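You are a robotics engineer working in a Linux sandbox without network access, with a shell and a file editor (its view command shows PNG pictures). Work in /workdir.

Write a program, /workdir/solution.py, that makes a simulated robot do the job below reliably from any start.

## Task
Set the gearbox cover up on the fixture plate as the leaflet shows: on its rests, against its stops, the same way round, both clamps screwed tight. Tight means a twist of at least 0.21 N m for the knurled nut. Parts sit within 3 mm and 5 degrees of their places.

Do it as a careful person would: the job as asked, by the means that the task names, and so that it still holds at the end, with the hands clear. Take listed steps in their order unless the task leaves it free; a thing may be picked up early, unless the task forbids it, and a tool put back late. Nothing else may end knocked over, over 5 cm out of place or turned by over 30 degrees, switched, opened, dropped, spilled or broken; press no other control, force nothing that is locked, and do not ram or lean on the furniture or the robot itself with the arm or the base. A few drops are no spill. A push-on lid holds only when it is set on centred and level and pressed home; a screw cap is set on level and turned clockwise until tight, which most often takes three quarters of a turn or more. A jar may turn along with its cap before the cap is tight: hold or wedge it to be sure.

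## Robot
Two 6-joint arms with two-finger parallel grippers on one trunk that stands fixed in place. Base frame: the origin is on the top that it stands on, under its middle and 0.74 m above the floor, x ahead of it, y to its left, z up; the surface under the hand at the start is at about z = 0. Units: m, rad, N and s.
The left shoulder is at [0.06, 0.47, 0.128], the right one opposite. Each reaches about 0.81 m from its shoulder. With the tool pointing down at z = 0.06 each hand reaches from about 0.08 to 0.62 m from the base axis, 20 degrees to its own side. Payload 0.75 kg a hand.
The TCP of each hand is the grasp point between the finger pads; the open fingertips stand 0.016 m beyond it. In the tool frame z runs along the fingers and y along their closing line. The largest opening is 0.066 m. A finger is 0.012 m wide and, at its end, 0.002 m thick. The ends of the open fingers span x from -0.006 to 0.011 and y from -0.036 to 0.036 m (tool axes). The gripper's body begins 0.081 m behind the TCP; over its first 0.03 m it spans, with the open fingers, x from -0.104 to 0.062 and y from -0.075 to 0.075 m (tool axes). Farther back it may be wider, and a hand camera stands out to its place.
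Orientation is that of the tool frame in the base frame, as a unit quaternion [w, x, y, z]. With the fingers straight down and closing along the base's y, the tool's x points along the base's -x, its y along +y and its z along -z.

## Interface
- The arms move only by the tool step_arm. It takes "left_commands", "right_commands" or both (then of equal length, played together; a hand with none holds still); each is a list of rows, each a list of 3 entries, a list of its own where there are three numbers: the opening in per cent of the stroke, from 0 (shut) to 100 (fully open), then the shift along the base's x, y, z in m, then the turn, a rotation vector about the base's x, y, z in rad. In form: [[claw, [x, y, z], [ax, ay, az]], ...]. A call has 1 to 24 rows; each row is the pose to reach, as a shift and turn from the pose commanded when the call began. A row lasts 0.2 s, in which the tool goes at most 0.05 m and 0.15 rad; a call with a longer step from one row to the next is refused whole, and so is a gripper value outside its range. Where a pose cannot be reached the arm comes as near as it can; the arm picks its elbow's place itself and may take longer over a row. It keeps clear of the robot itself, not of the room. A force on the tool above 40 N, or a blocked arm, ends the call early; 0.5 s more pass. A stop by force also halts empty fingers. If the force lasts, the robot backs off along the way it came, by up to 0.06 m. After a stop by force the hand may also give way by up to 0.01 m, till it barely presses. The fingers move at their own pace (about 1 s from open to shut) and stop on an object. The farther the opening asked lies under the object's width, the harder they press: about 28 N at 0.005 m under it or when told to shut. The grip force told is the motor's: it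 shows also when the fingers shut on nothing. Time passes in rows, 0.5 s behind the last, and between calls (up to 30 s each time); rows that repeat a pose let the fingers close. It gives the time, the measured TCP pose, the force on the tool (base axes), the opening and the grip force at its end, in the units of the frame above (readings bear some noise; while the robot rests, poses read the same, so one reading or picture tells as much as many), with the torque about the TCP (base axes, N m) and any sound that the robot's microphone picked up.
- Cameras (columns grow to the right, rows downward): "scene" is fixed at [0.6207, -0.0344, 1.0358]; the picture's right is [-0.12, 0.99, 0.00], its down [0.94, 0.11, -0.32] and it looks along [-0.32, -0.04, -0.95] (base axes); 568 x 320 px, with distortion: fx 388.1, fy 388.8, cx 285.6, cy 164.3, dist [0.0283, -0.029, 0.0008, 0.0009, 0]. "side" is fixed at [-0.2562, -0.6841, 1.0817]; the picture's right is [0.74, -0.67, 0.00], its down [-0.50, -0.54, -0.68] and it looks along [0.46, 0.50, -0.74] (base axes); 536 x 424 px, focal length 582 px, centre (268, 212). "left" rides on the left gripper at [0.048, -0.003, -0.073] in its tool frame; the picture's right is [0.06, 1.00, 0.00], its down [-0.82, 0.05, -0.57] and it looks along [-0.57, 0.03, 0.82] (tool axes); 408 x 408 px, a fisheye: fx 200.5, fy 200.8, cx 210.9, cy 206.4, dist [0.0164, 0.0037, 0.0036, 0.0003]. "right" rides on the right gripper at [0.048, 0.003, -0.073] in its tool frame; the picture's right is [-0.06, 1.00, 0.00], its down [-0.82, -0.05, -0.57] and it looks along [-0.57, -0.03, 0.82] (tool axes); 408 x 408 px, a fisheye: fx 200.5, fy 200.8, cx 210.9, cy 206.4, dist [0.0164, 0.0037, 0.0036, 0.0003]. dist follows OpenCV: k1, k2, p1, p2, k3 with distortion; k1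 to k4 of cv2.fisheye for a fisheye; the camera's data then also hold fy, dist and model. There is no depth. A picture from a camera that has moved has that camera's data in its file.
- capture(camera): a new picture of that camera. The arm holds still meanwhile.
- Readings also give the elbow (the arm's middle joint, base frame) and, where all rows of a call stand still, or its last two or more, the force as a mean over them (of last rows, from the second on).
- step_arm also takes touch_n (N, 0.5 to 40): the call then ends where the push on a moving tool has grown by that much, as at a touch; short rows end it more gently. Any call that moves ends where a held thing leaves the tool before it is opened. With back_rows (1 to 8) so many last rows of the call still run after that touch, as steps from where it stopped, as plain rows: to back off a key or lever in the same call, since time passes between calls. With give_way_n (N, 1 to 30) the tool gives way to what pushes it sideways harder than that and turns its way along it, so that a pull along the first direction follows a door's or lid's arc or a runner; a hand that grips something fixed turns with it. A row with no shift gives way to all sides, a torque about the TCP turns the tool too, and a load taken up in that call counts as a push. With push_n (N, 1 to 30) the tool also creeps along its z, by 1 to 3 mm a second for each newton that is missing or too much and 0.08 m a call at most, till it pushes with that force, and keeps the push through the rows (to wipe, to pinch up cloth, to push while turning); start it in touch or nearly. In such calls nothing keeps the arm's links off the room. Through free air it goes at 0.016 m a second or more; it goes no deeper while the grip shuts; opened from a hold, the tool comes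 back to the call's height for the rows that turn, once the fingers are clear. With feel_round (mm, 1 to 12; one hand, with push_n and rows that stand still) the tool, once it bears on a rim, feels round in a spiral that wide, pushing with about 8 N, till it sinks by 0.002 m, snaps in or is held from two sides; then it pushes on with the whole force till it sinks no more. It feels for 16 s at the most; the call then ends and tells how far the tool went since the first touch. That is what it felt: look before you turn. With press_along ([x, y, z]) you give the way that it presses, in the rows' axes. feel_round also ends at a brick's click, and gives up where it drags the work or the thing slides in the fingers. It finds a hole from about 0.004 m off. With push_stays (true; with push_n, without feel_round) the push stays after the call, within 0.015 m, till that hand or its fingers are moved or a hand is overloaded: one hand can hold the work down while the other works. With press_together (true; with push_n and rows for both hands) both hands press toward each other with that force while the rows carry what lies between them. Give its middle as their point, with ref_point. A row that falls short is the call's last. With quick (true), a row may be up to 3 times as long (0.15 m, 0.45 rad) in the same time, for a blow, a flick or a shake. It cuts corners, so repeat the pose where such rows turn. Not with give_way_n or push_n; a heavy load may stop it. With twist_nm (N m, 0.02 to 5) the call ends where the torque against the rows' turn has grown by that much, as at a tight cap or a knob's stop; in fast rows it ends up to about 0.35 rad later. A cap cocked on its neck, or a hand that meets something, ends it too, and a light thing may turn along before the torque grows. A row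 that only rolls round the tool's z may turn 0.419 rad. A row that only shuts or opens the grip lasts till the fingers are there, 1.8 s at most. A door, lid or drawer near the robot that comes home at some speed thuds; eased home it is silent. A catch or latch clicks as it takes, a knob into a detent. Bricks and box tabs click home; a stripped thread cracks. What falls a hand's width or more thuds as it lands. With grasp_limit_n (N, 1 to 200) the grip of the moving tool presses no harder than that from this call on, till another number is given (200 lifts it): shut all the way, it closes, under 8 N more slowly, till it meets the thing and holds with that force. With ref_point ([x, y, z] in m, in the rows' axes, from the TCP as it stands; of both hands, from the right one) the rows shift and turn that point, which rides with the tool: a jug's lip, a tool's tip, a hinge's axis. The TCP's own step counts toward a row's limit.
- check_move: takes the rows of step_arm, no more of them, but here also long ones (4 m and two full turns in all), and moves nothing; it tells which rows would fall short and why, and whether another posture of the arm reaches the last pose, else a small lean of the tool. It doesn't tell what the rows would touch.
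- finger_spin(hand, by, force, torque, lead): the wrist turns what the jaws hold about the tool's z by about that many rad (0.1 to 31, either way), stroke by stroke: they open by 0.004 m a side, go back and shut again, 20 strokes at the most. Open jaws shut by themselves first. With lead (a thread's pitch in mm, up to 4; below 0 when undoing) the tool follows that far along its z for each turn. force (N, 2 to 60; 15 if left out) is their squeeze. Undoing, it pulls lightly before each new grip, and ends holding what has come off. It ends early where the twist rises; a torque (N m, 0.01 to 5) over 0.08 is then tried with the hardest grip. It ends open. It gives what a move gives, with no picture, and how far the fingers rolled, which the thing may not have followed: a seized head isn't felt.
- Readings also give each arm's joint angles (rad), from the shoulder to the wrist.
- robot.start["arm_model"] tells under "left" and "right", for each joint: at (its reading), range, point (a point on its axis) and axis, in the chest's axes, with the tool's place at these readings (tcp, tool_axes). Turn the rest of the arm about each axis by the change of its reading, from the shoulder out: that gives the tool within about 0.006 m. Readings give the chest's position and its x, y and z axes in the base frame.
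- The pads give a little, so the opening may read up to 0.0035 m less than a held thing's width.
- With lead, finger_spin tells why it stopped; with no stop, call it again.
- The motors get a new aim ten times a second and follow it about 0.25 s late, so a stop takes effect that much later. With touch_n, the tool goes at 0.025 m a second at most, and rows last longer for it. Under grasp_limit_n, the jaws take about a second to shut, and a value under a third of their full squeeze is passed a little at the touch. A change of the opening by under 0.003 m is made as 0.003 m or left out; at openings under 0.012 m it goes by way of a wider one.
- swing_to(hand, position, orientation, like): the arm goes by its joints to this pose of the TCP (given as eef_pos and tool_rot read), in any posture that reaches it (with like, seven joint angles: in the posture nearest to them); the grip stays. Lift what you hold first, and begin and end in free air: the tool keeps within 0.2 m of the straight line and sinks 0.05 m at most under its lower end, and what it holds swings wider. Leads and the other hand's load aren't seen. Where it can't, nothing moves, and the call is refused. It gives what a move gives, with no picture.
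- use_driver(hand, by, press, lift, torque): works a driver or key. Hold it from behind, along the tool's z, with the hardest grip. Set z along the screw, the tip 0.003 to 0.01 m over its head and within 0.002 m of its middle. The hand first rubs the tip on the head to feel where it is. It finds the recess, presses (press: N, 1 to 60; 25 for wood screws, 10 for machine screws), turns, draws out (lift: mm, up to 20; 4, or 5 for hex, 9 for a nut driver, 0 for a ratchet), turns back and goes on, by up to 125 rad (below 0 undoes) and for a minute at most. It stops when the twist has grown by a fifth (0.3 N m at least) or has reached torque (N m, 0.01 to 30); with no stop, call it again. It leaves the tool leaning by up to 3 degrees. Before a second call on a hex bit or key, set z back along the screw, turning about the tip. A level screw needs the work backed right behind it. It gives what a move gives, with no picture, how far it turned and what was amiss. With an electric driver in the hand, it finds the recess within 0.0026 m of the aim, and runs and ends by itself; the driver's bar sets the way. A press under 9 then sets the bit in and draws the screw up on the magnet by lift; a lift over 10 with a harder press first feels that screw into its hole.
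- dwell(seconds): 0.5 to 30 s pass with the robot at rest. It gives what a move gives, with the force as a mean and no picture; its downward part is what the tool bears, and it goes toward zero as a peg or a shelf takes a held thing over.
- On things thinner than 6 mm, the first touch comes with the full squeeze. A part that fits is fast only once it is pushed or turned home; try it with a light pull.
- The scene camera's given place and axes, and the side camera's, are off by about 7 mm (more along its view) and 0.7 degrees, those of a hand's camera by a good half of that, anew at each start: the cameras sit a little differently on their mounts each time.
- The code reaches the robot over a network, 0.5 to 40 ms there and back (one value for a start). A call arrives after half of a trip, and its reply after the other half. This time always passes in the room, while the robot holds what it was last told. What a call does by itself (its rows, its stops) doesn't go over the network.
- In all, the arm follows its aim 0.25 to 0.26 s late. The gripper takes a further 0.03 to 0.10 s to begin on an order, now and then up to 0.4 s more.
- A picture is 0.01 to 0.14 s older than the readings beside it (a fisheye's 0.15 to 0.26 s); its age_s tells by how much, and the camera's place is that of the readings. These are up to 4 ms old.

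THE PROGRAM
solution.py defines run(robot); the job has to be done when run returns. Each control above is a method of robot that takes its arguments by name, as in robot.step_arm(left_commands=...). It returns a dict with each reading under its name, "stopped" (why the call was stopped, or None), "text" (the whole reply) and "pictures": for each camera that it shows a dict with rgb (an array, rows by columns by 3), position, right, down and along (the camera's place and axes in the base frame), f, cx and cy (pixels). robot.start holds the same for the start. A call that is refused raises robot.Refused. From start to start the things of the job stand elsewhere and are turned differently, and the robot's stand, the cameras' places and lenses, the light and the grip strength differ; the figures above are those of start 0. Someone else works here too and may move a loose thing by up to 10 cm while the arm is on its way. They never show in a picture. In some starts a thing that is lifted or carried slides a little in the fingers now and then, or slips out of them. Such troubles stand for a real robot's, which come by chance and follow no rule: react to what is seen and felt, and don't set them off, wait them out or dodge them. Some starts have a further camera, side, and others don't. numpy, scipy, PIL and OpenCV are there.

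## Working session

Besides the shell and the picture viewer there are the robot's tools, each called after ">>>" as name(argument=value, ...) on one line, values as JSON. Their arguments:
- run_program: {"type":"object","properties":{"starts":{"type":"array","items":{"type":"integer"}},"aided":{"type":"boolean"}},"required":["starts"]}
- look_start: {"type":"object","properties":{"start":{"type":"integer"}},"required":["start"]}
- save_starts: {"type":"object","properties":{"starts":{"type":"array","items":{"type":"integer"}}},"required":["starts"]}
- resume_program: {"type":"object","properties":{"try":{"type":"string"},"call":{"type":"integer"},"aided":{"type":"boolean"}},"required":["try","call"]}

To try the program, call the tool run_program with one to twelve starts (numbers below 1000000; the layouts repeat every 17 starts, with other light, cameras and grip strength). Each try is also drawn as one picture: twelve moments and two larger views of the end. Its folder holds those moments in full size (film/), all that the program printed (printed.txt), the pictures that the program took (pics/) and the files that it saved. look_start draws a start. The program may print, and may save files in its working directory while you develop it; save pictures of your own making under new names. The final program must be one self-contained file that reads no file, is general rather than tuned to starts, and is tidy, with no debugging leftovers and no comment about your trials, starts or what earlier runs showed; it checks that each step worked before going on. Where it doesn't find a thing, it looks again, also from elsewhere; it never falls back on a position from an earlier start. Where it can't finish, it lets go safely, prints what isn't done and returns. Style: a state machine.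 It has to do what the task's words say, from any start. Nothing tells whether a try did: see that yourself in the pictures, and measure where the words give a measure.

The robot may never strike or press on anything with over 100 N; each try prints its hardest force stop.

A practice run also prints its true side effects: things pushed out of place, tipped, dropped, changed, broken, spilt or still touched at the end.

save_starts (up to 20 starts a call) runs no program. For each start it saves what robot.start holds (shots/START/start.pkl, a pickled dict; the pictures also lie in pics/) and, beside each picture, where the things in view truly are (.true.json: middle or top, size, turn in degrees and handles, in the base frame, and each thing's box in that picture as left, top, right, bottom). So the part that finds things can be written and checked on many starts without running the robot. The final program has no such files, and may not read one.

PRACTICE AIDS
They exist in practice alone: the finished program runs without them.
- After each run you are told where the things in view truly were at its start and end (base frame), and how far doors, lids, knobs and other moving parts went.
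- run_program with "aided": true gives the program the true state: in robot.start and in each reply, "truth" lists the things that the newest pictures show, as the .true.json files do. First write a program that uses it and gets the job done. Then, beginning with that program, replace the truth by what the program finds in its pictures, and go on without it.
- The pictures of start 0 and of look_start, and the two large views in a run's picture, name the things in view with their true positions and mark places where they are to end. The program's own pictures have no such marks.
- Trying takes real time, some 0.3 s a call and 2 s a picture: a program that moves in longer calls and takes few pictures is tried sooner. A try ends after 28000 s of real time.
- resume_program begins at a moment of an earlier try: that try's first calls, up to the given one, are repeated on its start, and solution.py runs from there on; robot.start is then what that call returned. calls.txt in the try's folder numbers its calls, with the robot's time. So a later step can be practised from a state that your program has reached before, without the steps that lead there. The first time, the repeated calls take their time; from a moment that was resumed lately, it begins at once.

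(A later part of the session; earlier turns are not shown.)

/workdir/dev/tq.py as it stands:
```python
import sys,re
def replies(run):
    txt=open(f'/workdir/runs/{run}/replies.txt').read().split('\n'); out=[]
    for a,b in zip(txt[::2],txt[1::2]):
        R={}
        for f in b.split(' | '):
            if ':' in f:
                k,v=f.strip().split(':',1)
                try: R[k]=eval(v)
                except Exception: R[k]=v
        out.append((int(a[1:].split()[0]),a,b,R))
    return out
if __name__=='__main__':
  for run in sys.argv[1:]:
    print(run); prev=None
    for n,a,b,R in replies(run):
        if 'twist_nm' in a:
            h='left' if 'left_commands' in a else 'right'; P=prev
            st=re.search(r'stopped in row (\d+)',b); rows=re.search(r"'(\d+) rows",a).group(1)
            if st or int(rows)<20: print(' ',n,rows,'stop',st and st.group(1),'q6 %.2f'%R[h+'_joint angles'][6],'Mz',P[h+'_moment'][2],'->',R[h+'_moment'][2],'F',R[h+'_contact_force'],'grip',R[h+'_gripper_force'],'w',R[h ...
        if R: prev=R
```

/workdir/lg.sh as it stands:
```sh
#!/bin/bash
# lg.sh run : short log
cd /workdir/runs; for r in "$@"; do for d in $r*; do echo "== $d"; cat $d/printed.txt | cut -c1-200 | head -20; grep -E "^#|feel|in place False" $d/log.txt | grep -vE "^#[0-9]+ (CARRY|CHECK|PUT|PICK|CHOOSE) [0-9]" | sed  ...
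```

>>> run_program(starts=[43,51,52,53,55,56,57,60], aided=true)

```text
start 43: the program ran to its end; ended at 1464 s after 734 calls; force stops 0; side effects: none; picture: runs/029_start43/film.png
truly, at the start (base frame, m): fixture plate middle [0.342, -0.04, 0.054], turned -90.0 degrees; rest button middle [0.334, 0.158, 0.02], turned -163.0 degrees; rest button middle [0.476, 0.283, 0.025], turned -48.0 degrees; rest button middle [0.604, 0.251, 0.008], turned -122.0 degrees; stop post middle [0.477, -0.061, 0.033], turned -21.0 degrees; stop post middle [0.322, 0.223, 0.033], turned 75.0 degrees; stop post middle [0.433, 0.321, 0.021], turned -156.0 degrees; cast gearbox cover middle [0.472, 0.19, 0.025], turned 93.0 degrees; heel clamp middle [0.43, -0.23, 0.041], turned -90.0 degrees; heel clamp middle [0.43, -0.31, 0.041], turned -90.0 degrees; knurled nut middle [0.391, -0.399, 0.013], turned 89.0 degrees; knurled nut middle [0.356, -0.307, 0.02], turned -42.0 degrees; measuring fixture kit board middle [0.372, -0.04, 0.012], turned -90.0 degrees; clamp holder middle [0.432, -0.27, 0.036], turned -90.0 degrees; red banana plug middle [0.252, 0.345, 0.006], turned -90.0 degrees; leaflet middle [0.639, 0.0, 0.133], turned -90.0 degrees
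truly, at the end (base frame, m): fixture plate middle [0.342, -0.04, 0.054], turned -90.0 degrees; rest button middle [0.33, -0.09, 0.037], turned -56.0 degrees; rest button middle [0.33, 0.01, 0.037], turned -17.0 degrees; rest button middle [0.355, -0.04, 0.037], turned -85.0 degrees; stop post middle [0.38, -0.09, 0.045], turned -19.0 degrees; stop post middle [0.355, 0.036, 0.046], turned 56.0 degrees; stop post middle [0.38, 0.01, 0.045], turned -163.0 degrees; cast gearbox cover middle [0.342, -0.038, 0.063], turned -90.0 degrees; heel clamp middle [0.303, 0.01, 0.055], turned -91.0 degrees; heel clamp middle [0.303, -0.089, 0.055], turned -91.0 degrees; knurled nut middle [0.304, -0.09, 0.083], turned 83.0 degrees; knurled nut middle [0.305, 0.01, 0.083], turned -74.0 degrees; red banana plug middle [0.252, 0.345, 0.006], turned -90.0 degrees; red banana plug middle [0.252, 0.385, 0.006], turned -90.0 degrees; black banana plug middle [0.252, -0.425, 0.006], turned -90.0 degrees; yellow banana plug middle [0.252, 0.43, 0.006], turned -90.0 degrees

start 51: the program ran to its end; ended at 2568 s after 1135 calls; force stops 0; side effects: none; picture: runs/029_start51/film.png
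truly, at the start (base frame, m): fixture plate middle [0.342, -0.09, 0.054], turned -90.0 degrees; rest button middle [0.327, 0.085, 0.026], turned -90.0 degrees; rest button middle [0.422, 0.331, 0.008], turned 5.0 degrees; rest button middle [0.376, 0.24, 0.025], turned -126.0 degrees; stop post middle [0.473, -0.146, 0.033], turned 104.0 degrees; stop post middle [0.415, 0.164, 0.033], turned -68.0 degrees; stop post middle [0.564, 0.188, 0.009], turned 89.0 degrees; cast gearbox cover middle [0.472, 0.14, 0.025], turned 93.0 degrees; heel clamp middle [0.43, -0.28, 0.041], turned -90.0 degrees; heel clamp middle [0.43, -0.36, 0.041], turned -90.0 degrees; knurled nut middle [0.501, -0.34, 0.02], turned 93.0 degrees; knurled nut middle [0.359, -0.454, 0.013], turned 177.0 degrees; red banana plug middle [0.252, 0.295, 0.006], turned -90.0 degrees; measuring fixture kit board middle [0.372, -0.09, 0.012], turned -90.0 degrees; red test lead middle [0.406, 0.316, 0.003]; red banana plug middle [0.252, 0.335, 0.006], turned -90.0 degrees
truly, at the end (base frame, m): fixture plate middle [0.342, -0.09, 0.054], turned -90.0 degrees; rest button middle [0.33, -0.04, 0.037], turned -14.0 degrees; stop post middle [0.355, -0.014, 0.045], turned 135.0 degrees; stop post middle [0.381, -0.039, 0.046], turned -52.0 degrees; stop post middle [0.38, -0.14, 0.045], turned -44.0 degrees; cast gearbox cover middle [0.343, -0.088, 0.063], turned -91.0 degrees; heel clamp middle [0.303, -0.14, 0.055], turned -90.0 degrees; heel clamp middle [0.303, -0.039, 0.055], turned -91.0 degrees; knurled nut middle [0.305, -0.04, 0.083], turned 44.0 degrees; knurled nut middle [0.301, -0.063, 0.042], turned -109.0 degrees; measuring fixture kit board middle [0.372, -0.09, 0.012], turned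 -90.0 degrees; yellow banana plug middle [0.252, 0.38, 0.006], turned -90.0 degrees; red banana plug middle [0.26, 0.335, 0.006], turned -89.0 degrees; yellow banana plug middle [0.252, 0.42, 0.006], turned -90.0 degrees; red banana plug middle [0.252, 0.295, 0.006], turned -90.0 degrees; yellow test lead middle [0.406, 0.4, 0.003]
CHECK: the nut is not where it belongs
INSPECT: no hand can take the nut as it lies
INSPECT: no hand can take the nut as it lies
INSPECT: no hand can take the nut as it lies
CHOOSE: no nut is in sight
CHOOSE: no nut is in sight
CHOOSE: no nut is in sight
INSPECT: the nut is not where it seemed to be
INSPECT: no hand can take the nut as it lies

start 52: the program ran to its end; ended at 1708 s after 832 calls; force stops 0; side effects: none; picture: runs/029_start52/film.png
truly, at the start (base frame, m): fixture plate middle [0.342, -0.04, 0.054], turned -90.0 degrees; rest button middle [0.378, 0.213, 0.02], turned -22.0 degrees; rest button middle [0.327, 0.19, 0.026], turned -90.0 degrees; rest button middle [0.327, 0.16, 0.025], turned -76.0 degrees; stop post middle [0.457, -0.033, 0.033], turned 34.0 degrees; stop post middle [0.342, 0.233, 0.033], turned 41.0 degrees; stop post middle [0.404, 0.307, 0.033], turned 70.0 degrees; cast gearbox cover middle [0.472, 0.19, 0.025], turned 93.0 degrees; heel clamp middle [0.43, -0.23, 0.041], turned -90.0 degrees; heel clamp middle [0.43, -0.31, 0.041], turned -90.0 degrees; knurled nut middle [0.322, -0.32, 0.02], turned -11.0 degrees; knurled nut middle [0.392, -0.379, 0.02], turned -27.0 degrees; measuring fixture kit board middle [0.372, -0.04, 0.012], turned -90.0 degrees; clamp holder middle [0.432, -0.27, 0.036], turned -90.0 degrees; red banana plug middle [0.252, 0.345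, 0.006], turned -90.0 degrees; red test lead middle [0.406, 0.365, 0.003]
truly, at the end (base frame, m): fixture plate middle [0.342, -0.04, 0.054], turned -90.0 degrees; rest button middle [0.355, -0.04, 0.037], turned 45.0 degrees; rest button middle [0.33, 0.01, 0.037], turned 135.0 degrees; rest button middle [0.33, -0.09, 0.037], turned 145.0 degrees; stop post middle [0.38, -0.09, 0.045], turned 44.0 degrees; stop post middle [0.354, 0.037, 0.046], turned 13.0 degrees; stop post middle [0.38, 0.01, 0.045], turned 41.0 degrees; cast gearbox cover middle [0.342, -0.038, 0.063], turned -90.0 degrees; heel clamp middle [0.303, 0.011, 0.055], turned -90.0 degrees; heel clamp middle [0.304, -0.089, 0.055], turned -90.0 degrees; knurled nut middle [0.305, -0.09, 0.083], turned -91.0 degrees; knurled nut middle [0.305, 0.01, 0.083], turned -45.0 degrees; red banana plug middle [0.252, 0.345, 0.006], turned -90.0 degrees; red banana plug middle [0.252, 0.385, 0.006], turned -90.0 degrees; black banana plug middle [0.252, -0.425, 0.006], turned -90.0 degrees; yellow banana plug middle [0.252, 0.43, 0.006], turned -90.0 degrees
PICK: the left arm was stopped: stopped in row 5 (left hand): the held thing left the tool; the commanded pose is now the measured one
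PUT: the left arm was stopped: stopped in row 4 (left hand): the held thing left the tool; the commanded pose is now the measured one

start 53: the program ran to its end; ended at 2644 s after 1202 calls; force stops 0; side effects: none; picture: runs/029_start53/film.png
truly, at the start (base frame, m): fixture plate middle [0.292, -0.09, 0.054], turned -90.0 degrees; rest button middle [0.31, 0.208, 0.02], turned 66.0 degrees; rest button middle [0.294, 0.243, 0.025], turned 81.0 degrees; rest button middle [0.373, 0.253, 0.025], turned 48.0 degrees; stop post middle [0.43, -0.048, 0.033], turned 140.0 degrees; stop post middle [0.449, 0.24, 0.033], turned -163.0 degrees; stop post middle [0.515, 0.199, 0.009], turned 90.0 degrees; cast gearbox cover middle [0.422, 0.14, 0.025], turned 93.0 degrees; heel clamp middle [0.38, -0.28, 0.041], turned -90.0 degrees; heel clamp middle [0.38, -0.36, 0.041], turned -90.0 degrees; knurled nut middle [0.291, -0.397, 0.02], turned 130.0 degrees; knurled nut middle [0.359, -0.456, 0.013], turned 32.0 degrees; measuring fixture kit board middle [0.322, -0.09, 0.012], turned -90.0 degrees; clamp holder middle [0.382, -0.32, 0.036], turned -90.0 degrees; leaflet middle [0.589, -0.05, 0.133], turned -90.0 degrees; red test lead middle [0.356, 0.315, 0.003]
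truly, at the end (base frame, m): fixture plate middle [0.292, -0.09, 0.054], turned -90.0 degrees; rest button middle [0.305, -0.09, 0.037], turned -176.0 degrees; rest button middle [0.279, -0.04, 0.037], turned 125.0 degrees; stop post middle [0.33, -0.04, 0.045], turned -169.0 degrees; stop post middle [0.304, -0.014, 0.046], turned -105.0 degrees; stop post middle [0.33, -0.14, 0.045], turned -57.0 degrees; cast gearbox cover middle [0.292, -0.088, 0.063], turned -90.0 degrees; heel clamp middle [0.253, -0.14, 0.055], turned -90.0 degrees; heel clamp middle [0.252, -0.039, 0.055], turned -90.0 degrees; knurled nut middle [0.255, -0.04, 0.083], turned 137.0 degrees; knurled nut middle [0.255, -0.14, 0.083], turned -40.0 degrees; measuring fixture kit board middle [0.322, -0.09, 0.012], turned -90.0 degrees; yellow banana plug middle [0.202, 0.38, 0.006], turned -90.0 degrees; red banana plug middle [0.202, 0.335, 0.006], turned -90.0 degrees; yellow banana plug middle [0.202, 0.42, 0.006], turned -90.0 degrees; red banana plug middle [0.202, 0.295, 0.006], turned -90.0 degrees
PICK: the left arm was stopped: stopped in row 6 (left hand): the held thing left the tool; the commanded pose is now the measured one
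PICK: the right arm was stopped: stopped in row 6 (right hand): the held thing left the tool; the commanded pose is now the measured one
TIGHTEN: the fingers missed the nut on the stud
TIGHTEN: the fingers missed the nut on the stud
TIGHTEN: the nut has not run down onto its clamp
TIGHTEN: the nut has not run down onto its clamp
TIGHTEN: the fingers missed the nut on the stud
TIGHTEN: the fingers missed the nut on the stud
TIGHTEN: the nut has not run down onto its clamp

start 55: the program ran to its end; ended at 2171 s after 1008 calls; force stops 0; side effects: none; picture: runs/029_start55/film.png
truly, at the start (base frame, m): fixture plate middle [0.394, -0.042, 0.054], turned -73.0 degrees; rest button middle [0.35, 0.239, 0.025], turned -103.0 degrees; rest button middle [0.433, 0.292, 0.025], turned -87.0 degrees; rest button middle [0.308, 0.217, 0.02], turned -159.0 degrees; stop post middle [0.362, 0.138, 0.033], turned -84.0 degrees; stop post middle [0.47, 0.309, 0.033], turned -139.0 degrees; stop post middle [0.525, 0.246, 0.033], turned -96.0 degrees; cast gearbox cover middle [0.472, 0.19, 0.025], turned 93.0 degrees; heel clamp middle [0.43, -0.23, 0.041], turned -90.0 degrees; heel clamp middle [0.43, -0.31, 0.041], turned -90.0 degrees; knurled nut middle [0.322, -0.23, 0.02], turned -90.0 degrees; knurled nut middle [0.351, -0.317, 0.02], turned 147.0 degrees; measuring fixture kit board middle [0.372, -0.04, 0.012], turned -90.0 degrees; clamp holder middle [0.432, -0.27, 0.036], turned -90.0 degrees; red banana plug middle [0.252, 0.345, 0.006], turned -90.0 degrees; red test lead middle [0.406, 0.365, 0.003]
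truly, at the end (base frame, m): fixture plate middle [0.394, -0.042, 0.054], turned -73.0 degrees; rest button middle [0.368, 0.002, 0.037], turned -29.0 degrees; rest button middle [0.397, -0.094, 0.037], turned 47.0 degrees; rest button middle [0.406, -0.038, 0.037], turned -86.0 degrees; stop post middle [0.445, -0.078, 0.045], turned -17.0 degrees; stop post middle [0.416, 0.017, 0.045], turned 163.0 degrees; stop post middle [0.384, 0.035, 0.046], turned -87.0 degrees; cast gearbox cover middle [0.395, -0.039, 0.063], turned -73.0 degrees; heel clamp middle [0.371, -0.102, 0.055], turned -73.0 degrees; heel clamp middle [0.342, -0.005, 0.055], turned -73.0 degrees; knurled nut middle [0.294, -0.203, 0.02], turned -176.0 degrees; knurled nut middle [0.344, -0.005, 0.083], turned 141.0 degrees; clamp holder middle [0.431, -0.27, 0.036], turned -90.0 degrees; red banana plug middle [0.252, 0.345, 0.006], turned -90.0 degrees; red banana plug middle [0.252, 0.385, 0.006], turned -90.0 degrees; measuring fixture kit board middle [0.372, -0.04, 0.012], turned -90.0 degrees
PUT: something is in the way of the left hand
PUT: the cover does not go down to its seat
PUT: the right arm was stopped: stopped in row 6 (right hand): the held thing left the tool; the commanded pose is now the measured one
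PUT: the right arm was stopped: stopped in row 6 (right hand): the held thing left the tool; the commanded pose is now the measured one
INSPECT: no hand can take the nut as it lies
INSPECT: no hand can take the nut as it lies
INSPECT: no hand can take the nut as it lies
INSPECT: no hand can take the nut as it lies
INSPECT: no hand can take the nut as it lies

start 56: the program ran to its end; ended at 1537 s after 807 calls; force stops 0; side effects: none; picture: runs/029_start56/film.png
truly, at the start (base frame, m): fixture plate middle [0.374, -0.04, 0.054], turned -13.0 degrees; rest button middle [0.412, 0.211, 0.025], turned -161.0 degrees; rest button middle [0.359, 0.187, 0.025], turned -77.0 degrees; rest button middle [0.327, 0.245, 0.026], turned -90.0 degrees; stop post middle [0.363, 0.121, 0.021], turned -112.0 degrees; stop post middle [0.456, 0.301, 0.033], turned 75.0 degrees; stop post middle [0.402, 0.295, 0.033], turned -37.0 degrees; cast gearbox cover middle [0.472, 0.19, 0.025], turned 93.0 degrees; heel clamp middle [0.43, -0.23, 0.041], turned -90.0 degrees; heel clamp middle [0.43, -0.31, 0.041], turned -90.0 degrees; knurled nut middle [0.509, -0.349, 0.02], turned 139.0 degrees; knurled nut middle [0.349, -0.342, 0.02], turned -107.0 degrees; measuring fixture kit board middle [0.372, -0.04, 0.012], turned -90.0 degrees; red banana plug middle [0.252, 0.345, 0.006], turned -90.0 degrees; red test lead middle [0.406, 0.365, 0.003]; red banana plug middle [0.252, 0.385, 0.006], turned -90.0 degrees
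truly, at the end (base frame, m): fixture plate middle [0.374, -0.04, 0.054], turned -13.0 degrees; rest button middle [0.42, -0.064, 0.037], turned -172.0 degrees; rest button middle [0.377, -0.028, 0.037], turned -164.0 degrees; stop post middle [0.432, -0.015, 0.045], turned 122.0 degrees; stop post middle [0.304, -0.01, 0.045], turned 41.0 degrees; stop post middle [0.334, 0.009, 0.045], turned 1.0 degrees; cast gearbox cover middle [0.373, -0.039, 0.063], turned -13.0 degrees; heel clamp middle [0.316, -0.066, 0.055], turned -13.0 degrees; heel clamp middle [0.414, -0.09, 0.055], turned -13.0 degrees; knurled nut middle [0.414, -0.088, 0.083], turned 60.0 degrees; knurled nut middle [0.317, -0.065, 0.083], turned -145.0 degrees; red banana plug middle [0.252, 0.345, 0.006], turned -90.0 degrees; black banana plug middle [0.252, -0.425, 0.006], turned -90.0 degrees; yellow banana plug middle [0.252, 0.43, 0.006], turned -90.0 degrees; black banana plug middle [0.252, -0.465, 0.006], turned -90.0 degrees; yellow banana plug middle [0.252, 0.47, 0.006], turned -90.0 degrees
PUT: the nut does not go down to its seat
CHECK: the nut is not where it belongs

start 57: the program ran to its end; ended at 1498 s after 715 calls; force stops 0; side effects: none; picture: runs/029_start57/film.png
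truly, at the start (base frame, m): fixture plate middle [0.375, -0.067, 0.054], turned -23.0 degrees; rest button middle [0.375, 0.164, 0.02], turned 157.0 degrees; rest button middle [0.385, 0.248, 0.025], turned 117.0 degrees; rest button middle [0.47, 0.252, 0.025], turned -160.0 degrees; stop post middle [0.363, 0.076, 0.021], turned -41.0 degrees; stop post middle [0.427, 0.241, 0.033], turned -100.0 degrees; stop post middle [0.351, 0.227, 0.021], turned 145.0 degrees; cast gearbox cover middle [0.472, 0.14, 0.025], turned 93.0 degrees; heel clamp middle [0.43, -0.28, 0.041], turned -90.0 degrees; heel clamp middle [0.43, -0.36, 0.041], turned -90.0 degrees; knurled nut middle [0.322, -0.28, 0.02], turned -90.0 degrees; knurled nut middle [0.353, -0.344, 0.02], turned 156.0 degrees; measuring fixture kit board middle [0.372, -0.09, 0.012], turned -90.0 degrees; red banana plug middle [0.252, 0.295, 0.006], turned -90.0 degrees; clamp holder middle [0.432, -0.32, 0.036], turned -90.0 degrees; red test lead middle [0.406, 0.315, 0.003]
truly, at the end (base frame, m): fixture plate middle [0.375, -0.067, 0.054], turned -23.0 degrees; rest button middle [0.38, -0.056, 0.037], turned -158.0 degrees; rest button middle [0.416, -0.098, 0.037], turned -126.0 degrees; rest button middle [0.324, -0.059, 0.037], turned -159.0 degrees; stop post middle [0.436, -0.052, 0.045], turned -80.0 degrees; stop post middle [0.31, -0.027, 0.045], turned -130.0 degrees; stop post middle [0.344, -0.012, 0.045], turned -37.0 degrees; cast gearbox cover middle [0.375, -0.065, 0.063], turned -23.0 degrees; heel clamp middle [0.315, -0.084, 0.055], turned -23.0 degrees; heel clamp middle [0.406, -0.122, 0.055], turned -23.0 degrees; knurled nut middle [0.407, -0.121, 0.083], turned -165.0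 degrees; knurled nut middle [0.314, -0.082, 0.083], turned 117.0 degrees; yellow banana plug middle [0.252, 0.38, 0.006], turned -90.0 degrees; red banana plug middle [0.252, 0.335, 0.006], turned -90.0 degrees; yellow banana plug middle [0.252, 0.42, 0.006], turned -90.0 degrees; red banana plug middle [0.252, 0.295, 0.006], turned -90.0 degrees

start 60: the program ran to its end; ended at 1447 s after 695 calls; force stops 0; side effects: none; picture: runs/029_start60/film.png
truly, at the start (base frame, m): fixture plate middle [0.342, -0.04, 0.054], turned -90.0 degrees; rest button middle [0.334, 0.158, 0.02], turned -163.0 degrees; rest button middle [0.476, 0.283, 0.025], turned -48.0 degrees; rest button middle [0.604, 0.252, 0.008], turned -122.0 degrees; stop post middle [0.477, -0.061, 0.033], turned -21.0 degrees; stop post middle [0.322, 0.223, 0.033], turned 75.0 degrees; stop post middle [0.433, 0.321, 0.021], turned -156.0 degrees; cast gearbox cover middle [0.472, 0.19, 0.025], turned 93.0 degrees; heel clamp middle [0.43, -0.23, 0.041], turned -90.0 degrees; heel clamp middle [0.43, -0.31, 0.041], turned -90.0 degrees; knurled nut middle [0.391, -0.398, 0.013], turned 89.0 degrees; knurled nut middle [0.356, -0.307, 0.02], turned -42.0 degrees; measuring fixture kit board middle [0.372, -0.04, 0.012], turned -90.0 degrees; red banana plug middle [0.252, 0.345, 0.006], turned -90.0 degrees; clamp holder middle [0.432, -0.27, 0.036], turned -90.0 degrees; red test lead middle [0.406, 0.365, 0.003]
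truly, at the end (base frame, m): fixture plate middle [0.342, -0.04, 0.054], turned -90.0 degrees; rest button middle [0.33, -0.09, 0.037], turned 125.0 degrees; stop post middle [0.38, 0.01, 0.045], turned 11.0 degrees; stop post middle [0.38, -0.09, 0.045], turned 165.0 degrees; stop post middle [0.355, 0.036, 0.046], turned 165.0 degrees; cast gearbox cover middle [0.343, -0.038, 0.063], turned -90.0 degrees; heel clamp middle [0.302, -0.091, 0.055], turned -90.0 degrees; heel clamp middle [0.303, 0.011, 0.055], turned -90.0 degrees; knurled nut middle [0.305, -0.09, 0.083], turned 122.0 degrees; knurled nut middle [0.305, 0.01, 0.083], turned -45.0 degrees; red banana plug middle [0.252, 0.345, 0.006], turned -90.0 degrees; red banana plug middle [0.252, 0.385, 0.006], turned -90.0 degrees; black banana plug middle [0.252, -0.425, 0.006], turned -90.0 degrees; yellow banana plug middle [0.252, 0.43, 0.006], turned -90.0 degrees; black banana plug middle [0.252, -0.465, 0.006], turned -90.0 degrees; yellow banana plug middle [0.252, 0.47, 0.006], turned -90.0 degrees
```

```bash
cd /workdir && W=170 ./lg.sh 029_start51 | tail -32; W=170 ./lg.sh 029_start55 | tail -36
```

```text
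#456 INSPECT t=1052 nut at B3 <- nut(501,-340,21 t0 s0.73) R0>R0 site 0.0 err[-0.0, 0.0, -1.0] t0/0
#484 TIGHTEN t=1232 
#574 INSPECT t=1262 nut at B7 <- nut(358,-456,11 t88 s0.58) R45>R45 stage[232.6, -69.6, 22.0] 4.0 err[-0.1, -0.3, -1.2] t88/90
    #619+2 feel_round 
#626 CHECK SETBACK t=1386 
#632 RECOVER t=1388 
#634 SURVEY t=1464 nut(305,-139,93 t0 s0.00)
#675 INSPECT t=1481 nut at B7 <- nut(305,-139,93 t0 s0.00) R0>R0 site 0.0 err[3.9, -76.7, 49.0] t0/180
#681 INSPECT SETBACK t=1502 nut at B7 <- nut(301,-63,38 t180 s0.46) None err[0.0, -0.3, -0.6] t180/180
#687 RECOVER t=1513 
#691 SURVEY t=1605 nut(301,-63,38 t180 s0.41)
#734 INSPECT SETBACK t=1626 nut at B7 <- nut(301,-63,38 t178 s0.71) None err[0.0, -0.1, -0.9] t178/180
#740 RECOVER t=1642 
#745 SURVEY t=1729 nut(301,-63,38 t178 s0.44)
#788 INSPECT SETBACK t=1756 nut at B7 <- nut(301,-63,38 t177 s0.69) None err[-0.2, -0.5, -1.1] t177/180
#795 RECOVER t=1772 
#800 SURVEY t=1853 nut(301,-62,39 t178 s0.68)
#840 INSPECT t=1875 nut at B7 <- nut(301,-62,39 t178 s0.68) None err[-0.4, 0.2, 0.4] t178/180
#846 INSPECT t=1906 nut at B7 <- nut(419,-119,47 t135 s0.34) R150>L0 stage[232.7, -9.6, 22.0] 4.8 err[120.3, -56.1, 7.3] t135/180
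#852 CHOOSE SETBACK t=1906 nut at B7 <- nut(419,-119,47 t135 s0.34) R150>L0 stage[232.7, -9.6, 22.0] 4.8
#852 RECOVER t=1919 
#855 SURVEY t=2063 
#919 CHOOSE SETBACK t=2063 nut at B7 <- nut(419,-119,47 t135 s0.34) R150>L0 stage[232.7, -9.6, 22.0] 4.8
#919 RECOVER t=2085 
#923 SURVEY t=2206 
#985 CHOOSE SETBACK t=2206 nut at B7 <- nut(419,-119,47 t135 s0.34) R150>L0 stage[232.7, -9.6, 22.0] 4.8
#985 RECOVER t=2230 
#989 SURVEY t=2368 nut(308,-132,88 t36 s0.31)
#1054 INSPECT SETBACK t=2399 nut at B7 <- nut(308,-132,88 t36 s0.31) R0>R0 site 3.4 err[7.9, -70.5, 44.3] t36/180
#1062 RECOVER t=2412 
#1064 SURVEY t=2538 nut(301,-62,45 t32 s0.41)
#1127 INSPECT SETBACK t=2568 nut at B7 <- nut(301,-63,43 t0 s0.65) None err[-0.0, -0.7, -0.9] t0/180
#201 HAND_OVER t=530 
#233 INSPECT t=576 stop at D2 <- stop(515,255,38 t0 s0.93) L0>L0 site 0.2 err[1.6, -0.3, 0.6] t0/0
#262 INSPECT t=623 stop at E3 <- stop(458,317,38 t0 s0.91) L8>L8 site 0.5 err[1.5, 0.1, 0.5] t0/0
#295 INSPECT t=678 stop at E7 <- stop(353,145,38 t0 s0.94) L0>L0 stage[314.0, -7.3, 50.0] 2.6 err[0.7, 1.0, 0.5] t0/0
#353 INSPECT t=784 cover <- cover(462,198,20 t0 s0.79) L16>L16 site 1.8 err[0.8, -0.0, -0.4] t0/0
#370 PUT SETBACK t=815 
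#381 RECOVER t=817 
#384 PUT SETBACK t=835 
#397 RECOVER t=838 
#410 SURVEY t=944 cover(227,2,20 t0 s0.75) clamp(428,-222,58 t0 s0.79) clamp(430,-302,58 t0 s0.77) nut(320,-223,22 t6 s0.65) nut(351,-310,22 t0 s0.63)
#453 INSPECT t=983 cover <- cover(228,2,19 t0 s0.82) R8>R8 site 0.5 err[1.0, 1.1, -1.3] t0/0
#468 PUT SETBACK t=1003 
#469 RECOVER t=1008 
#473 SURVEY t=1100 cover(227,0,21 t0 s0.71) clamp(430,-302,59 t0 s0.77) clamp(429,-222,58 t0 s0.60) nut(350,-310,22 t0 s0.64) nut(319,-224,22 t0 s0.48)
#515 INSPECT t=1139 cover <- cover(228,-1,20 t0 s0.84) R8>R8 site 0.4 err[0.8, 0.6, -1.0] t0/0
#550 INSPECT t=1206 clamp at B3 <- clamp(429,-302,57 t0 s0.82) R0>R0 site 0.9 err[-1.3, 0.2, -0.4] t0/0
#577 INSPECT t=1266 clamp at B7 <- clamp(428,-222,57 t0 s0.84) R0>R0 site 0.3 err[-1.1, 0.1, -0.1] t0/0
#612 INSPECT t=1325 nut at B3 <- nut(320,-224,21 t0 s0.76) R0>R0 site 0.8 err[-0.7, 0.6, -1.0] t0/0
#627 PUT SETBACK t=1340 
#628 RECOVER t=1346 
#632 SURVEY t=1422 nut(291,-197,17 t180 s0.57) nut(350,-310,21 t0 s0.57)
#674 INSPECT t=1452 nut at B3 <- nut(351,-310,21 t0 s0.74) R0>R0 site 0.8 err[-1.1, 0.7, -0.9] t0/0
#704 TIGHTEN t=1634 
#786 INSPECT SETBACK t=1666 nut at B7 <- nut(291,-197,15 t179 s0.76) None err[-1.0, 0.8, -1.9] t179/180
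#794 RECOVER t=1674 
#796 SURVEY t=1761 nut(291,-197,16 t179 s0.66)
#837 INSPECT SETBACK t=1788 nut at B7 <- nut(291,-197,15 t180 s0.76) None err[-1.0, 1.0, -1.7] t180/180
#845 RECOVER t=1795 
#847 SURVEY t=1879 nut(291,-197,16 t180 s0.56)
#890 INSPECT SETBACK t=1914 nut at B7 <- nut(291,-197,15 t178 s0.75) None err[-0.9, 1.0, -2.0] t178/180
#900 RECOVER t=1921 
#902 SURVEY t=2002 nut(291,-197,16 t180 s0.60)
#944 INSPECT SETBACK t=2030 nut at B7 <- nut(291,-197,15 t178 s0.74) None err[-0.7, 1.2, -1.7] t178/180
#952 RECOVER t=2036 
#954 SURVEY t=2128 nut(291,-197,17 t180 s0.66)
#998 INSPECT SETBACK t=2171 nut at B7 <- nut(291,-197,15 t179 s0.75) None err[-0.9, 1.2, -1.5] t179/180
```

```bash
cd /workdir && W=170 ./lg.sh 029_start53 | tail -50; W=170 ./lg.sh 029_start56 | tail -16; cat dev/rp.py | head -60
```

```text
#138 PICK SETBACK t=364 
#150 RECOVER t=376 
#156 SURVEY t=451 cover(419,141,20 t0 s0.71) clamp(379,-357,58 t0 s0.83) clamp(378,-277,58 t0 s0.71) stop(445,241,38 t0 s0.86) stop(427,-46,38 t0 s0.77) stop(516,200,9 t9
#197 INSPECT t=500 rest at C7 <- rest(347,239,19 t91 s0.66) L105>R0 site 2.7 err[-0.5, 0.0, 0.1] t91/90
#215 HAND_OVER t=565 
#248 INSPECT t=614 rest at D5 <- rest(301,211,19 t86 s0.64) L105>R0 site 3.6 err[-0.3, 0.4, -1.1] t86/90
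#266 HAND_OVER t=683 
#297 INSPECT t=729 stop at D2 <- stop(445,241,37 t0 s0.94) L0>L0 site 0.3 err[0.2, -0.0, -0.2] t0/0
#328 INSPECT t=804 stop at E3 <- stop(427,-46,38 t0 s0.84) R8>R8 site 0.4 err[-0.2, 0.6, 0.6] t0/0
#362 INSPECT t=874 stop at E7 <- stop(516,200,9 t88 s0.79) L105>R0 site 2.9 err[0.1, -0.4, 0.6] t88/90
#383 HAND_OVER t=946 
#412 INSPECT t=985 cover <- cover(419,141,20 t0 s0.78) L16>L16 site 2.0 err[0.3, -0.2, -0.3] t0/0
#449 INSPECT t=1058 clamp at B3 <- clamp(379,-358,58 t0 s0.82) R0>R0 site 0.3 err[-0.6, 0.7, 0.3] t0/0
#480 INSPECT t=1119 clamp at B7 <- clamp(378,-278,58 t0 s0.82) R0>R0 site 0.4 err[-0.9, 0.5, 0.5] t0/0
#511 INSPECT t=1202 nut at B3 <- nut(290,-395,21 t0 s0.78) R0>R0 site 0.0 err[-0.5, 0.5, -0.9] t0/0
#542 TIGHTEN t=1380 
#620 INSPECT t=1417 nut at B7 <- nut(359,-456,12 t90 s0.63) R45>R45 stage[180.2, -49.5, 22.0] 7.3 err[-0.2, 1.0, -0.7] t90/90
#627 PICK SETBACK t=1454 
#636 RECOVER t=1470 
#642 SURVEY t=1556 nut(370,-478,11 t26 s0.83)
#685 INSPECT t=1598 nut at B7 <- nut(370,-478,9 t0 s0.74) R0>R0 site 0.0 err[-0.7, 1.0, -3.0] t0/170
    #710+2 feel_round 
#719 TIGHTEN SETBACK t=1779 
#784 RECOVER t=1787 
#790 SURVEY t=1874 nut(253,-137,93 t0 s0.50)
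#833 INSPECT t=1897 nut at B7 <- nut(253,-139,85 t0 s0.60) R0>R0 site 0.0 err[0.6, 0.3, -0.9] t0/180
#840 TIGHTEN SETBACK t=1911 
#846 RECOVER t=1919 
#852 SURVEY t=1999 nut(255,-139,85 t0 s0.60)
#894 INSPECT t=2020 nut at B7 <- nut(252,-138,85 t0 s0.64) R0>R0 site 0.0 err[-0.6, 0.9, -0.9] t0/180
    #923 in place False 0.66 [-0.2, 0.5, -3.3] tilt 0.6 
#901 TIGHTEN SETBACK t=2056 
#923 RECOVER t=2065 
#926 SURVEY t=2167 nut(251,-137,85 t0 s0.64)
#971 INSPECT t=2186 nut at B7 <- nut(253,-139,85 t0 s0.60) R0>R0 site 0.0 err[0.1, 0.4, 0.0] t0/180
    #1001 in place False 0.69 [0.1, 0.4, -3.6] tilt 0.7 
#977 TIGHTEN SETBACK t=2232 
#1001 RECOVER t=2241 
#1004 SURVEY t=2329 nut(253,-139,85 t0 s0.60)
#1047 INSPECT t=2353 nut at B7 <- nut(252,-138,85 t0 s0.58) R0>R0 site 0.0 err[-0.7, 1.2, 0.4] t0/180
#1054 TIGHTEN SETBACK t=2369 
#1061 RECOVER t=2376 
#1067 SURVEY t=2450 nut(252,-138,85 t0 s0.58)
#1109 INSPECT t=2475 nut at B7 <- nut(252,-138,85 t0 s0.64) R0>R0 site 0.0 err[-0.6, 0.8, -0.2] t0/180
#1116 TIGHTEN SETBACK t=2492 
#1123 RECOVER t=2500 
#1129 SURVEY t=2586 nut(252,-138,85 t0 s0.64)
#1174 INSPECT t=2606 nut at B7 <- nut(252,-138,85 t0 s0.61) R0>R0 site 0.0 err[-0.6, 1.2, -0.0] t0/180
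    #1202 in place False 0.69 [0.1, 0.1, -3.9] tilt 0.6 
#1180 TIGHTEN SETBACK t=2644 
#314 HAND_OVER t=694 
    #344+2 feel_round 
#352 INSPECT t=757 cover <- cover(474,190,21 t0 s0.76) L16>L16 site 2.2 err[-1.5, 1.4, 0.2] t0/0
#398 INSPECT t=850 clamp at B3 <- clamp(433,-229,58 t0 s0.81) R0>R0 site 0.3 err[1.5, 0.6, 0.3] t0/0
#432 INSPECT t=906 clamp at B7 <- clamp(433,-310,57 t0 s0.82) R0>R0 site 0.5 err[1.9, 0.2, -0.6] t0/0
#462 INSPECT t=965 nut at B3 <- nut(352,-342,21 t0 s0.76) R0>R0 site 0.0 err[2.4, 0.1, -1.3] t0/0
#490 TIGHTEN t=1152 
#581 INSPECT t=1167 nut at B7 <- nut(512,-348,21 t0 s0.75) R0>R0 site 0.2 err[2.3, 1.3, -1.2] t0/0
#595 PUT SETBACK t=1192 
#603 RECOVER t=1195 
#620 CHECK SETBACK t=1219 
#626 RECOVER t=1224 
#628 SURVEY t=1296 nut(416,-88,93 t0 s0.00)
#669 INSPECT t=1312 nut at B7 <- nut(419,-85,100 t22 s0.79) R30>R30 stage[235.0, -0.5, 22.0] 2.7 err[0.6, -0.1, 0.3] t22/23
#718 TIGHTEN t=1531 
#805 FINISH t=1537 
# offline replay helpers for Job runs
import sol,glob,pickle,os,time
exec(open('/workdir/dev/base.py').read(),sol.__dict__)
from sol import *
from ld import FA,entries,show,draw
class NoRobot:
    start=None;Refused=Exception
def last(s): return os.path.basename(sorted(glob.glob(f'/workdir/runs/*_start{s}'))[-1])
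def job_at(pat):
    j=restore(pat,Counted(NoRobot()));return j
def mk(e):
    a=FA(e['arm'],e['nominal'],e['offset'],e['mount'],e['width'],e['foot']);a.cast=e['cast']
    a.joints=e['joints'] if 'joints' in e else a.nominal_joints(picture_pose(e['pic'])@inv(e['nominal'])); a.opening=e.get('opening',a.opening)
    v=View(dict(e['pic'],rgb=cv2.imdecode(np.frombuffer(e['png'],np.uint8),1)),a);v.truth=e['truth'];v.tag=e['tag'];v.call=e['call'];v.arm=a
    return v
def views(run,lo=0,hi=1e9,tag=None): return [mk(e) for e in entries(run) if lo<e['call']<=hi and (tag is None or e['tag']==tag)]
def brief(p): return '%s(%d,%d,%d t%.0f s%.2f)'%(p.kind.name,*(p.middle*1e3),p.tilt/DEG,p.score)
```

```bash
cd /workdir && cat dev/j.py | head -120; cat dev/rr.py; cat dev/t30.py
```

```text
# ---- dev runner ----
RESUME=None; UNTIL=None; VERBOSE=1
def say(*a):
    with open('log.txt','a') as f: print(*a,file=f)
def terr(job,th):
    if not TRUTH or not hasattr(job,'frame'): return ''
    T=[t for t in TRUTH if NAMES.get(t['name']) is th.kind]
    if not T: return '?'
    c=carried(inv(job.frame),centre(th)); t=min(T,key=lambda t:norm(c-t['centre']))
    return 'err%s t%.0f/%d'%(mm(c-t['centre']),th.tilt/DEG,t['tilt'])
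def brief(p): return '%s(%d,%d,%d t%.0f s%.2f)'%(p.kind.name,*(p.middle*1e3),p.tilt/DEG,p.score)
def wrap(cls,name,after):
    f=getattr(cls,name)
    def g(self,*a,**k):
        n=CALLS[0]; r=f(self,*a,**k); m=after(self,r,*a,**k)
        if m is not None: say('    #%d+%d'%(n,CALLS[0]-n),name,m)
        return r
    setattr(cls,name,g)
wrap(Arm,'settle',lambda s,r,p,*a,**k:mmd(difference(s.pose,p)))
wrap(Arm,'grip',lambda s,r,o,**k:'%s %.0f -> %.1f %s'%(s.name,o*1e3,s.width*1e3,r or ''))
wrap(Job,'lower',lambda s,r,arm,seat,h:'aim %.0f at %s F %s'%(h*1e3,mmd(difference(seat,arm.pose)),arm.reading('contact_force')))
_ml=Job.measure_load
def _measure(s,**k):
    g=s.load.grasp.pose; v=_ml(s,**k); m=shift(s.load.kind.middle)
    say('    #%d in hand'%CALLS[0],mm((inv(s.load.grasp.pose)@m)[:3,3]),'change',mmd(difference(inv(g)@m,inv(s.load.grasp.pose)@m)),terr(s,s.load.part)); return v
Job.measure_load=_measure
_so=sought
def sought(part,views):
    s=_so(part,views); say('    #%d sought %.2f'%(CALLS[0],s.score),mm(s.middle-part.middle),'tilt %.1f'%(s.tilt/DEG),'' if s.kind.round else 'yaw %.1f'%(difference(part.pose,s.pose)[5]/DEG)); return s
_ip=Job.in_place
def _inp(seen,target):
    r=_ip(seen,target); say('    #%d in place'%CALLS[0],r,'%.2f'%seen.score,mm(seen.middle-target.middle),'tilt %.1f'%(seen.tilt/DEG),'' if seen.kind.round else 'yaw %.1f'%(difference(target.pose,seen.pose)[5]/DEG)); return r
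Job.in_place=staticmethod(_inp)
def run(robot):
    robot=Counted(robot)
    if RESUME:
        job=restore(RESUME,robot); job.state=State[job.state]
    else: job=Job(robot)
    while job.state is not State.DONE:
        state=job.state; job.state=state.name; checkpoint(job,state.name); job.state=state; TAG[0]=state.name
        if UNTIL and UNTIL(job): break
        n=CALLS[0]; t=time.process_time(); sb=job.setbacks; job.step(); m=''
        if state is State.CALIBRATE and 'truth' in robot.start and robot.start['truth']:
            job.frame=job.world.plate@inv(true_plate(true_things(robot))); m=mmd(untwist(job.frame))
        if state is State.SURVEY: m=' '.join(map(brief,job.world.loose))
        if state in(State.CHOOSE,State.INSPECT,State.CARRY) and job.site and job.part:
            w=job.way; d=lambda st:st.arm.name[0].upper()+'%.0f'%(st.grasp.slant/DEG)
            m='%s <- %s %s'%(job.site.name,brief(job.part),w and w.put and '%s>%s %s %.1f'%(d(w.take),d(w.put),'site' if w.target is job.site else 'stage%s'%mm(w.target.middle),w.cost))+(' '+terr(job,job.part) if state is State.INSPECT else '')
        say('#%d %s%s %.0fs cpu t=%.0f'%(n,state.name,' SETBACK' if job.setbacks>sb else '',time.process_time()-t,job.link.readings['clock']),m)
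wrap(Arm,'feel_round',lambda s,r:'')
wrap(Arm,'roll',lambda s,r,a,p,**k:'%.2f %s w%.1f %s'%(s.joints[5],(r or '')[:60],s.width*1e3,mm(s.pose[:3,3])) if k else None)
_mp=World.move_plate
def _move(s,pose):
    old=s.plate; _mp(s,pose); say('    #%d plate'%CALLS[0],[mmd(difference(old,s.plate))[k] for k in (0,1,5)])
World.move_plate=_move

_du=Job.draw_up
def _draw(arm):
    r=_du(arm); say('    #%d draw_up %.2f q6 %.2f w%.1f grip %.0f'%(CALLS[0],r,arm.joints[5],arm.width*1e3,arm.reading('gripper_force'))); return r
Job.draw_up=staticmethod(_draw)
from tq import *
import sys
run,lo,hi,h=sys.argv[1],int(sys.argv[2]),int(sys.argv[3]),sys.argv[4]
for n,a,b,R in replies(run):
    if lo<=n<=hi and R: print(n,re.sub(r"[{}']|_commands|step_arm","",a[len(str(n))+2:])[:75],'|',[round(x*1e3,1) for x in R[h+'_eef_pos']],'F',R[h+'_contact_force'],'w',R[h+'_width'],R.get('sound',''),re.search('stopped in[^;]*',b).group(0)[:70] if 'stopped in' in b else '')
from rp import *
import sys
run=sys.argv[1]; lo,hi=int(sys.argv[2]),int(sys.argv[3]); kind=sys.argv[4]
V=views(run,lo,hi)
for v in V:
    print(v.call,v.tag,v.arm.name,mm(v.tool[:3,3]),[(mm(t['centre']),t['tilt']) for t in v.truth if kind in t['name']])
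show([v.rgb[::-1,::-1] for v in V[-8:]],'a',4)
```

```bash
cd /workdir && awk '/^#574 /,/^#634 /' runs/029_start51/log.txt | cut -c1-190; cd dev; python rr.py 029_start51 612 628 right | cut -c1-200
```

```text
#574 CHOOSE 15s cpu t=1232 nut at B7 <- nut(359,-456,12 t89 s0.57) R45>R45 stage[232.6, -69.6, 22.0] 4.0
#574 INSPECT 19s cpu t=1262 nut at B7 <- nut(358,-456,11 t88 s0.58) R45>R45 stage[232.6, -69.6, 22.0] 4.0 err[-0.1, -0.3, -1.2] t88/90
    #583+1 grip right 42 -> 42.0 
    #584+1 settle [-0.5, -0.3, -0.7, 0.1, 0.1, -0.0]
    #585+1 settle [0.3, -0.4, 0.9, 0.0, 0.2, 0.2]
    #586+1 grip right 0 -> 24.9 
    #588 in hand [-1.1, 0.2, 11.6] change [-0.6, 0.2, 0.6, -0.0, 0.0, -0.0] err[-0.3, -0.2, -1.3] t88/90
#580 PICK 0s cpu t=1296 
#589 CARRY 15s cpu t=1296 nut at B7 <- nut(358,-456,11 t88 s0.58) R45>R45 stage[232.6, -69.6, 22.0] 3.0
    #592+1 settle [0.5, 1.2, 0.7, -0.2, -0.2, 0.3]
    #594 in hand [-1.2, 0.2, 11.6] change [-0.1, -0.0, 0.1, 0.0, 0.0, -0.0] err[0.5, 0.2, -0.3] t0/2
    #594+3 settle [0.4, -0.3, -0.2, -0.2, -0.0, 0.3]
    #597+1 lower aim -5 at [0.4, 0.0, -0.1, 0.2, -0.2, -0.1] F [-3.1, -3.4, 9.0]
    #599+1 grip right 42 -> 42.0 
#589 PUT 1s cpu t=1334 
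    #601+1 grip right 66 -> 66.1 
    #603 plate [0.1, -0.0, 0.0]
    #603 sought 0.87 [-0.8, 0.1, 0.1] tilt 0.1 
#601 CHECK 0s cpu t=1335 
#603 CHOOSE 2s cpu t=1335 nut at B7 <- nut(231,-69,22 t0 s0.87) R0>R0 site 0.0
    #606+1 grip right 42 -> 42.0 
    #607+1 settle [-0.1, -0.3, -0.4, 0.0, 0.2, 0.2]
    #608+1 settle [0.3, -0.7, -0.1, -0.0, -0.1, 0.2]
    #609+1 grip right 0 -> 26.6 
    #611 in hand [-0.7, 0.2, 11.2] change [-0.6, 0.2, -0.0, 0.0, -0.0, -0.0] err[0.5, 0.4, -0.5] t0/0
#603 PICK 0s cpu t=1352 
#612 CARRY 0s cpu t=1352 nut at B7 <- nut(231,-69,22 t0 s0.87) R0>R0 site 0.0
    #613+1 settle [0.9, 1.9, -1.3, -0.2, 0.0, -0.2]
    #615 in hand [-0.6, 0.1, 11.2] change [0.0, -0.0, -0.0, 0.0, -0.0, -0.0] err[-0.4, 0.1, -0.1] t0/0
    #615 plate [0.0, 0.3, -0.0]
    #615+3 settle [0.4, 0.1, -0.4, -0.0, -0.0, -0.1]
    #618+1 lower aim 6 at [0.1, 3.5, 14.2, 0.8, -0.4, 0.0] F [0.5, 3.1, 14.4]
    #619+2 feel_round 
    #621+1 lower aim 2 at [0.2, 0.2, 7.6, 0.4, -0.4, -0.2] F [-5.2, -4.7, 10.6]
    #623 in hand [-0.6, 0.1, 11.2] change [0.0, 0.0, 0.0, 0.0, 0.0, 0.0] err[-0.5, -0.6, -5.9] t1/48
    #624+1 grip right 42 -> 41.7 
#612 PUT 1s cpu t=1378 
    #626+1 grip right 66 -> 65.8 
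    #628 plate [0.1, -0.3, 0.0]
    #628 sought 0.07 [-0.2, 0.1, -0.0] tilt 0.0 
    #632 plate [0.2, -0.1, -0.1]
    #632 sought 0.07 [0.4, 0.2, -0.1] tilt 0.0 
#626 CHECK SETBACK 1s cpu t=1386 
    #634 plate [-0.0, 0.5, 0.2]
#632 RECOVER 0s cpu t=1388 
    #634+1 grip left 66 -> 65.8 
    #636+1 grip right 66 -> 65.8 
#634 SURVEY 9s cpu t=1464 nut(305,-139,93 t0 s0.00)
612  right: 6 rows claw 0 to [0.9, 1.8, 35.8, 1.0, -0.4, -0.1] | [229.3, -66.7, 54.9] F [-0.1, 0.7, -5.2] w 0.0266  
613  right: 13 rows claw 0 to [71.3, -77.8, 71.7, -1.6, -1.5, 30.1] | [301.2, -139.9, 134.7] F [2.6, 4.5, -2.4] w 0.0266  
614  right: 2 rows claw 0 to [3.1, 3.6, -12.0, -1.1, 0.8, -0.1] | [302.7, -139.9, 134.1] F [-5.8, -6.4, -1.4] w 0.0266  
616  right: 3 rows claw 0 to [-2.5, -1.5, -17.8, -0.9, 0.3, -0.0] | [304.0, -138.4, 119.1] F [1.3, 0.9, 2.9] w 0.0266  
617  right: 2 rows claw 0 to [1.6, 2.9, 4.2, 0.4, -0.4, -0.1] | [303.7, -138.2, 118.6] F [-5.9, -8.2, -2.1] w 0.0266  
618  right: 2 rows claw 0 to [-2.9, -1.8, 12.4, 1.6, -0.7, -0.1] | [303.2, -137.9, 120.1] F [8.1, 9.3, -0.2] w 0.0266  
619  right: 11 rows claw 0 to [2.1, -1.4, -34.1, -1.8, 1.3, -0.3] | [303.7, -134.4, 110.0] F [0.5, 3.1, 14.4] w 0.0252  
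620  right: 3 rows claw 0 to [0.0, 0.0, 0.0, 0.0, 0.0, 0.0], push_n: 7, feel_ro | [306.3, -133.1, 103.8] F [-0.9, -1.5, -1.1] w 0.0246  stopped in row 3 (right hand): it sank and bears again, or is he
621 swing_to hand: right, position: [0.30821749093680717, -0.13049817812561634, | [306.3, -133.1, 103.9] F [-3.8, -4.7, -2.9] w 0.0246  
622  right: 4 rows claw 0 to [-0.3, -2.2, -15.5, -1.4, 1.4, 0.2] | [306.5, -132.9, 103.3] F [-5.2, -4.7, 10.6] w 0.0249  
624 swing_to hand: right, position: [0.30842697526619284, -0.13028958911595287, | [306.5, -132.8, 103.3] F [-4.5, -3.8, -3.2] w 0.0249  
625  right: 3 rows claw 64 to [-0.0, 0.1, 0.0, 0.0, 0.0, 0.0] | [306.7, -132.6, 103.7] F [-3.3, -3.9, -2.8] w 0.0417  
626  right: 7 rows claw 64 to [0.4, 0.4, 40.4, 1.1, -0.8, -0.1] | [307.0, -132.2, 133.8] F [1.1, 2.4, -6.1] w 0.0417  
627  right: 3 rows claw 100 to [-0.5, -0.6, -9.9, -1.0, 0.6, 0.1] | [307.2, -132.2, 134.2] F [-0.3, 0.8, 0.3] w 0.0658  
```

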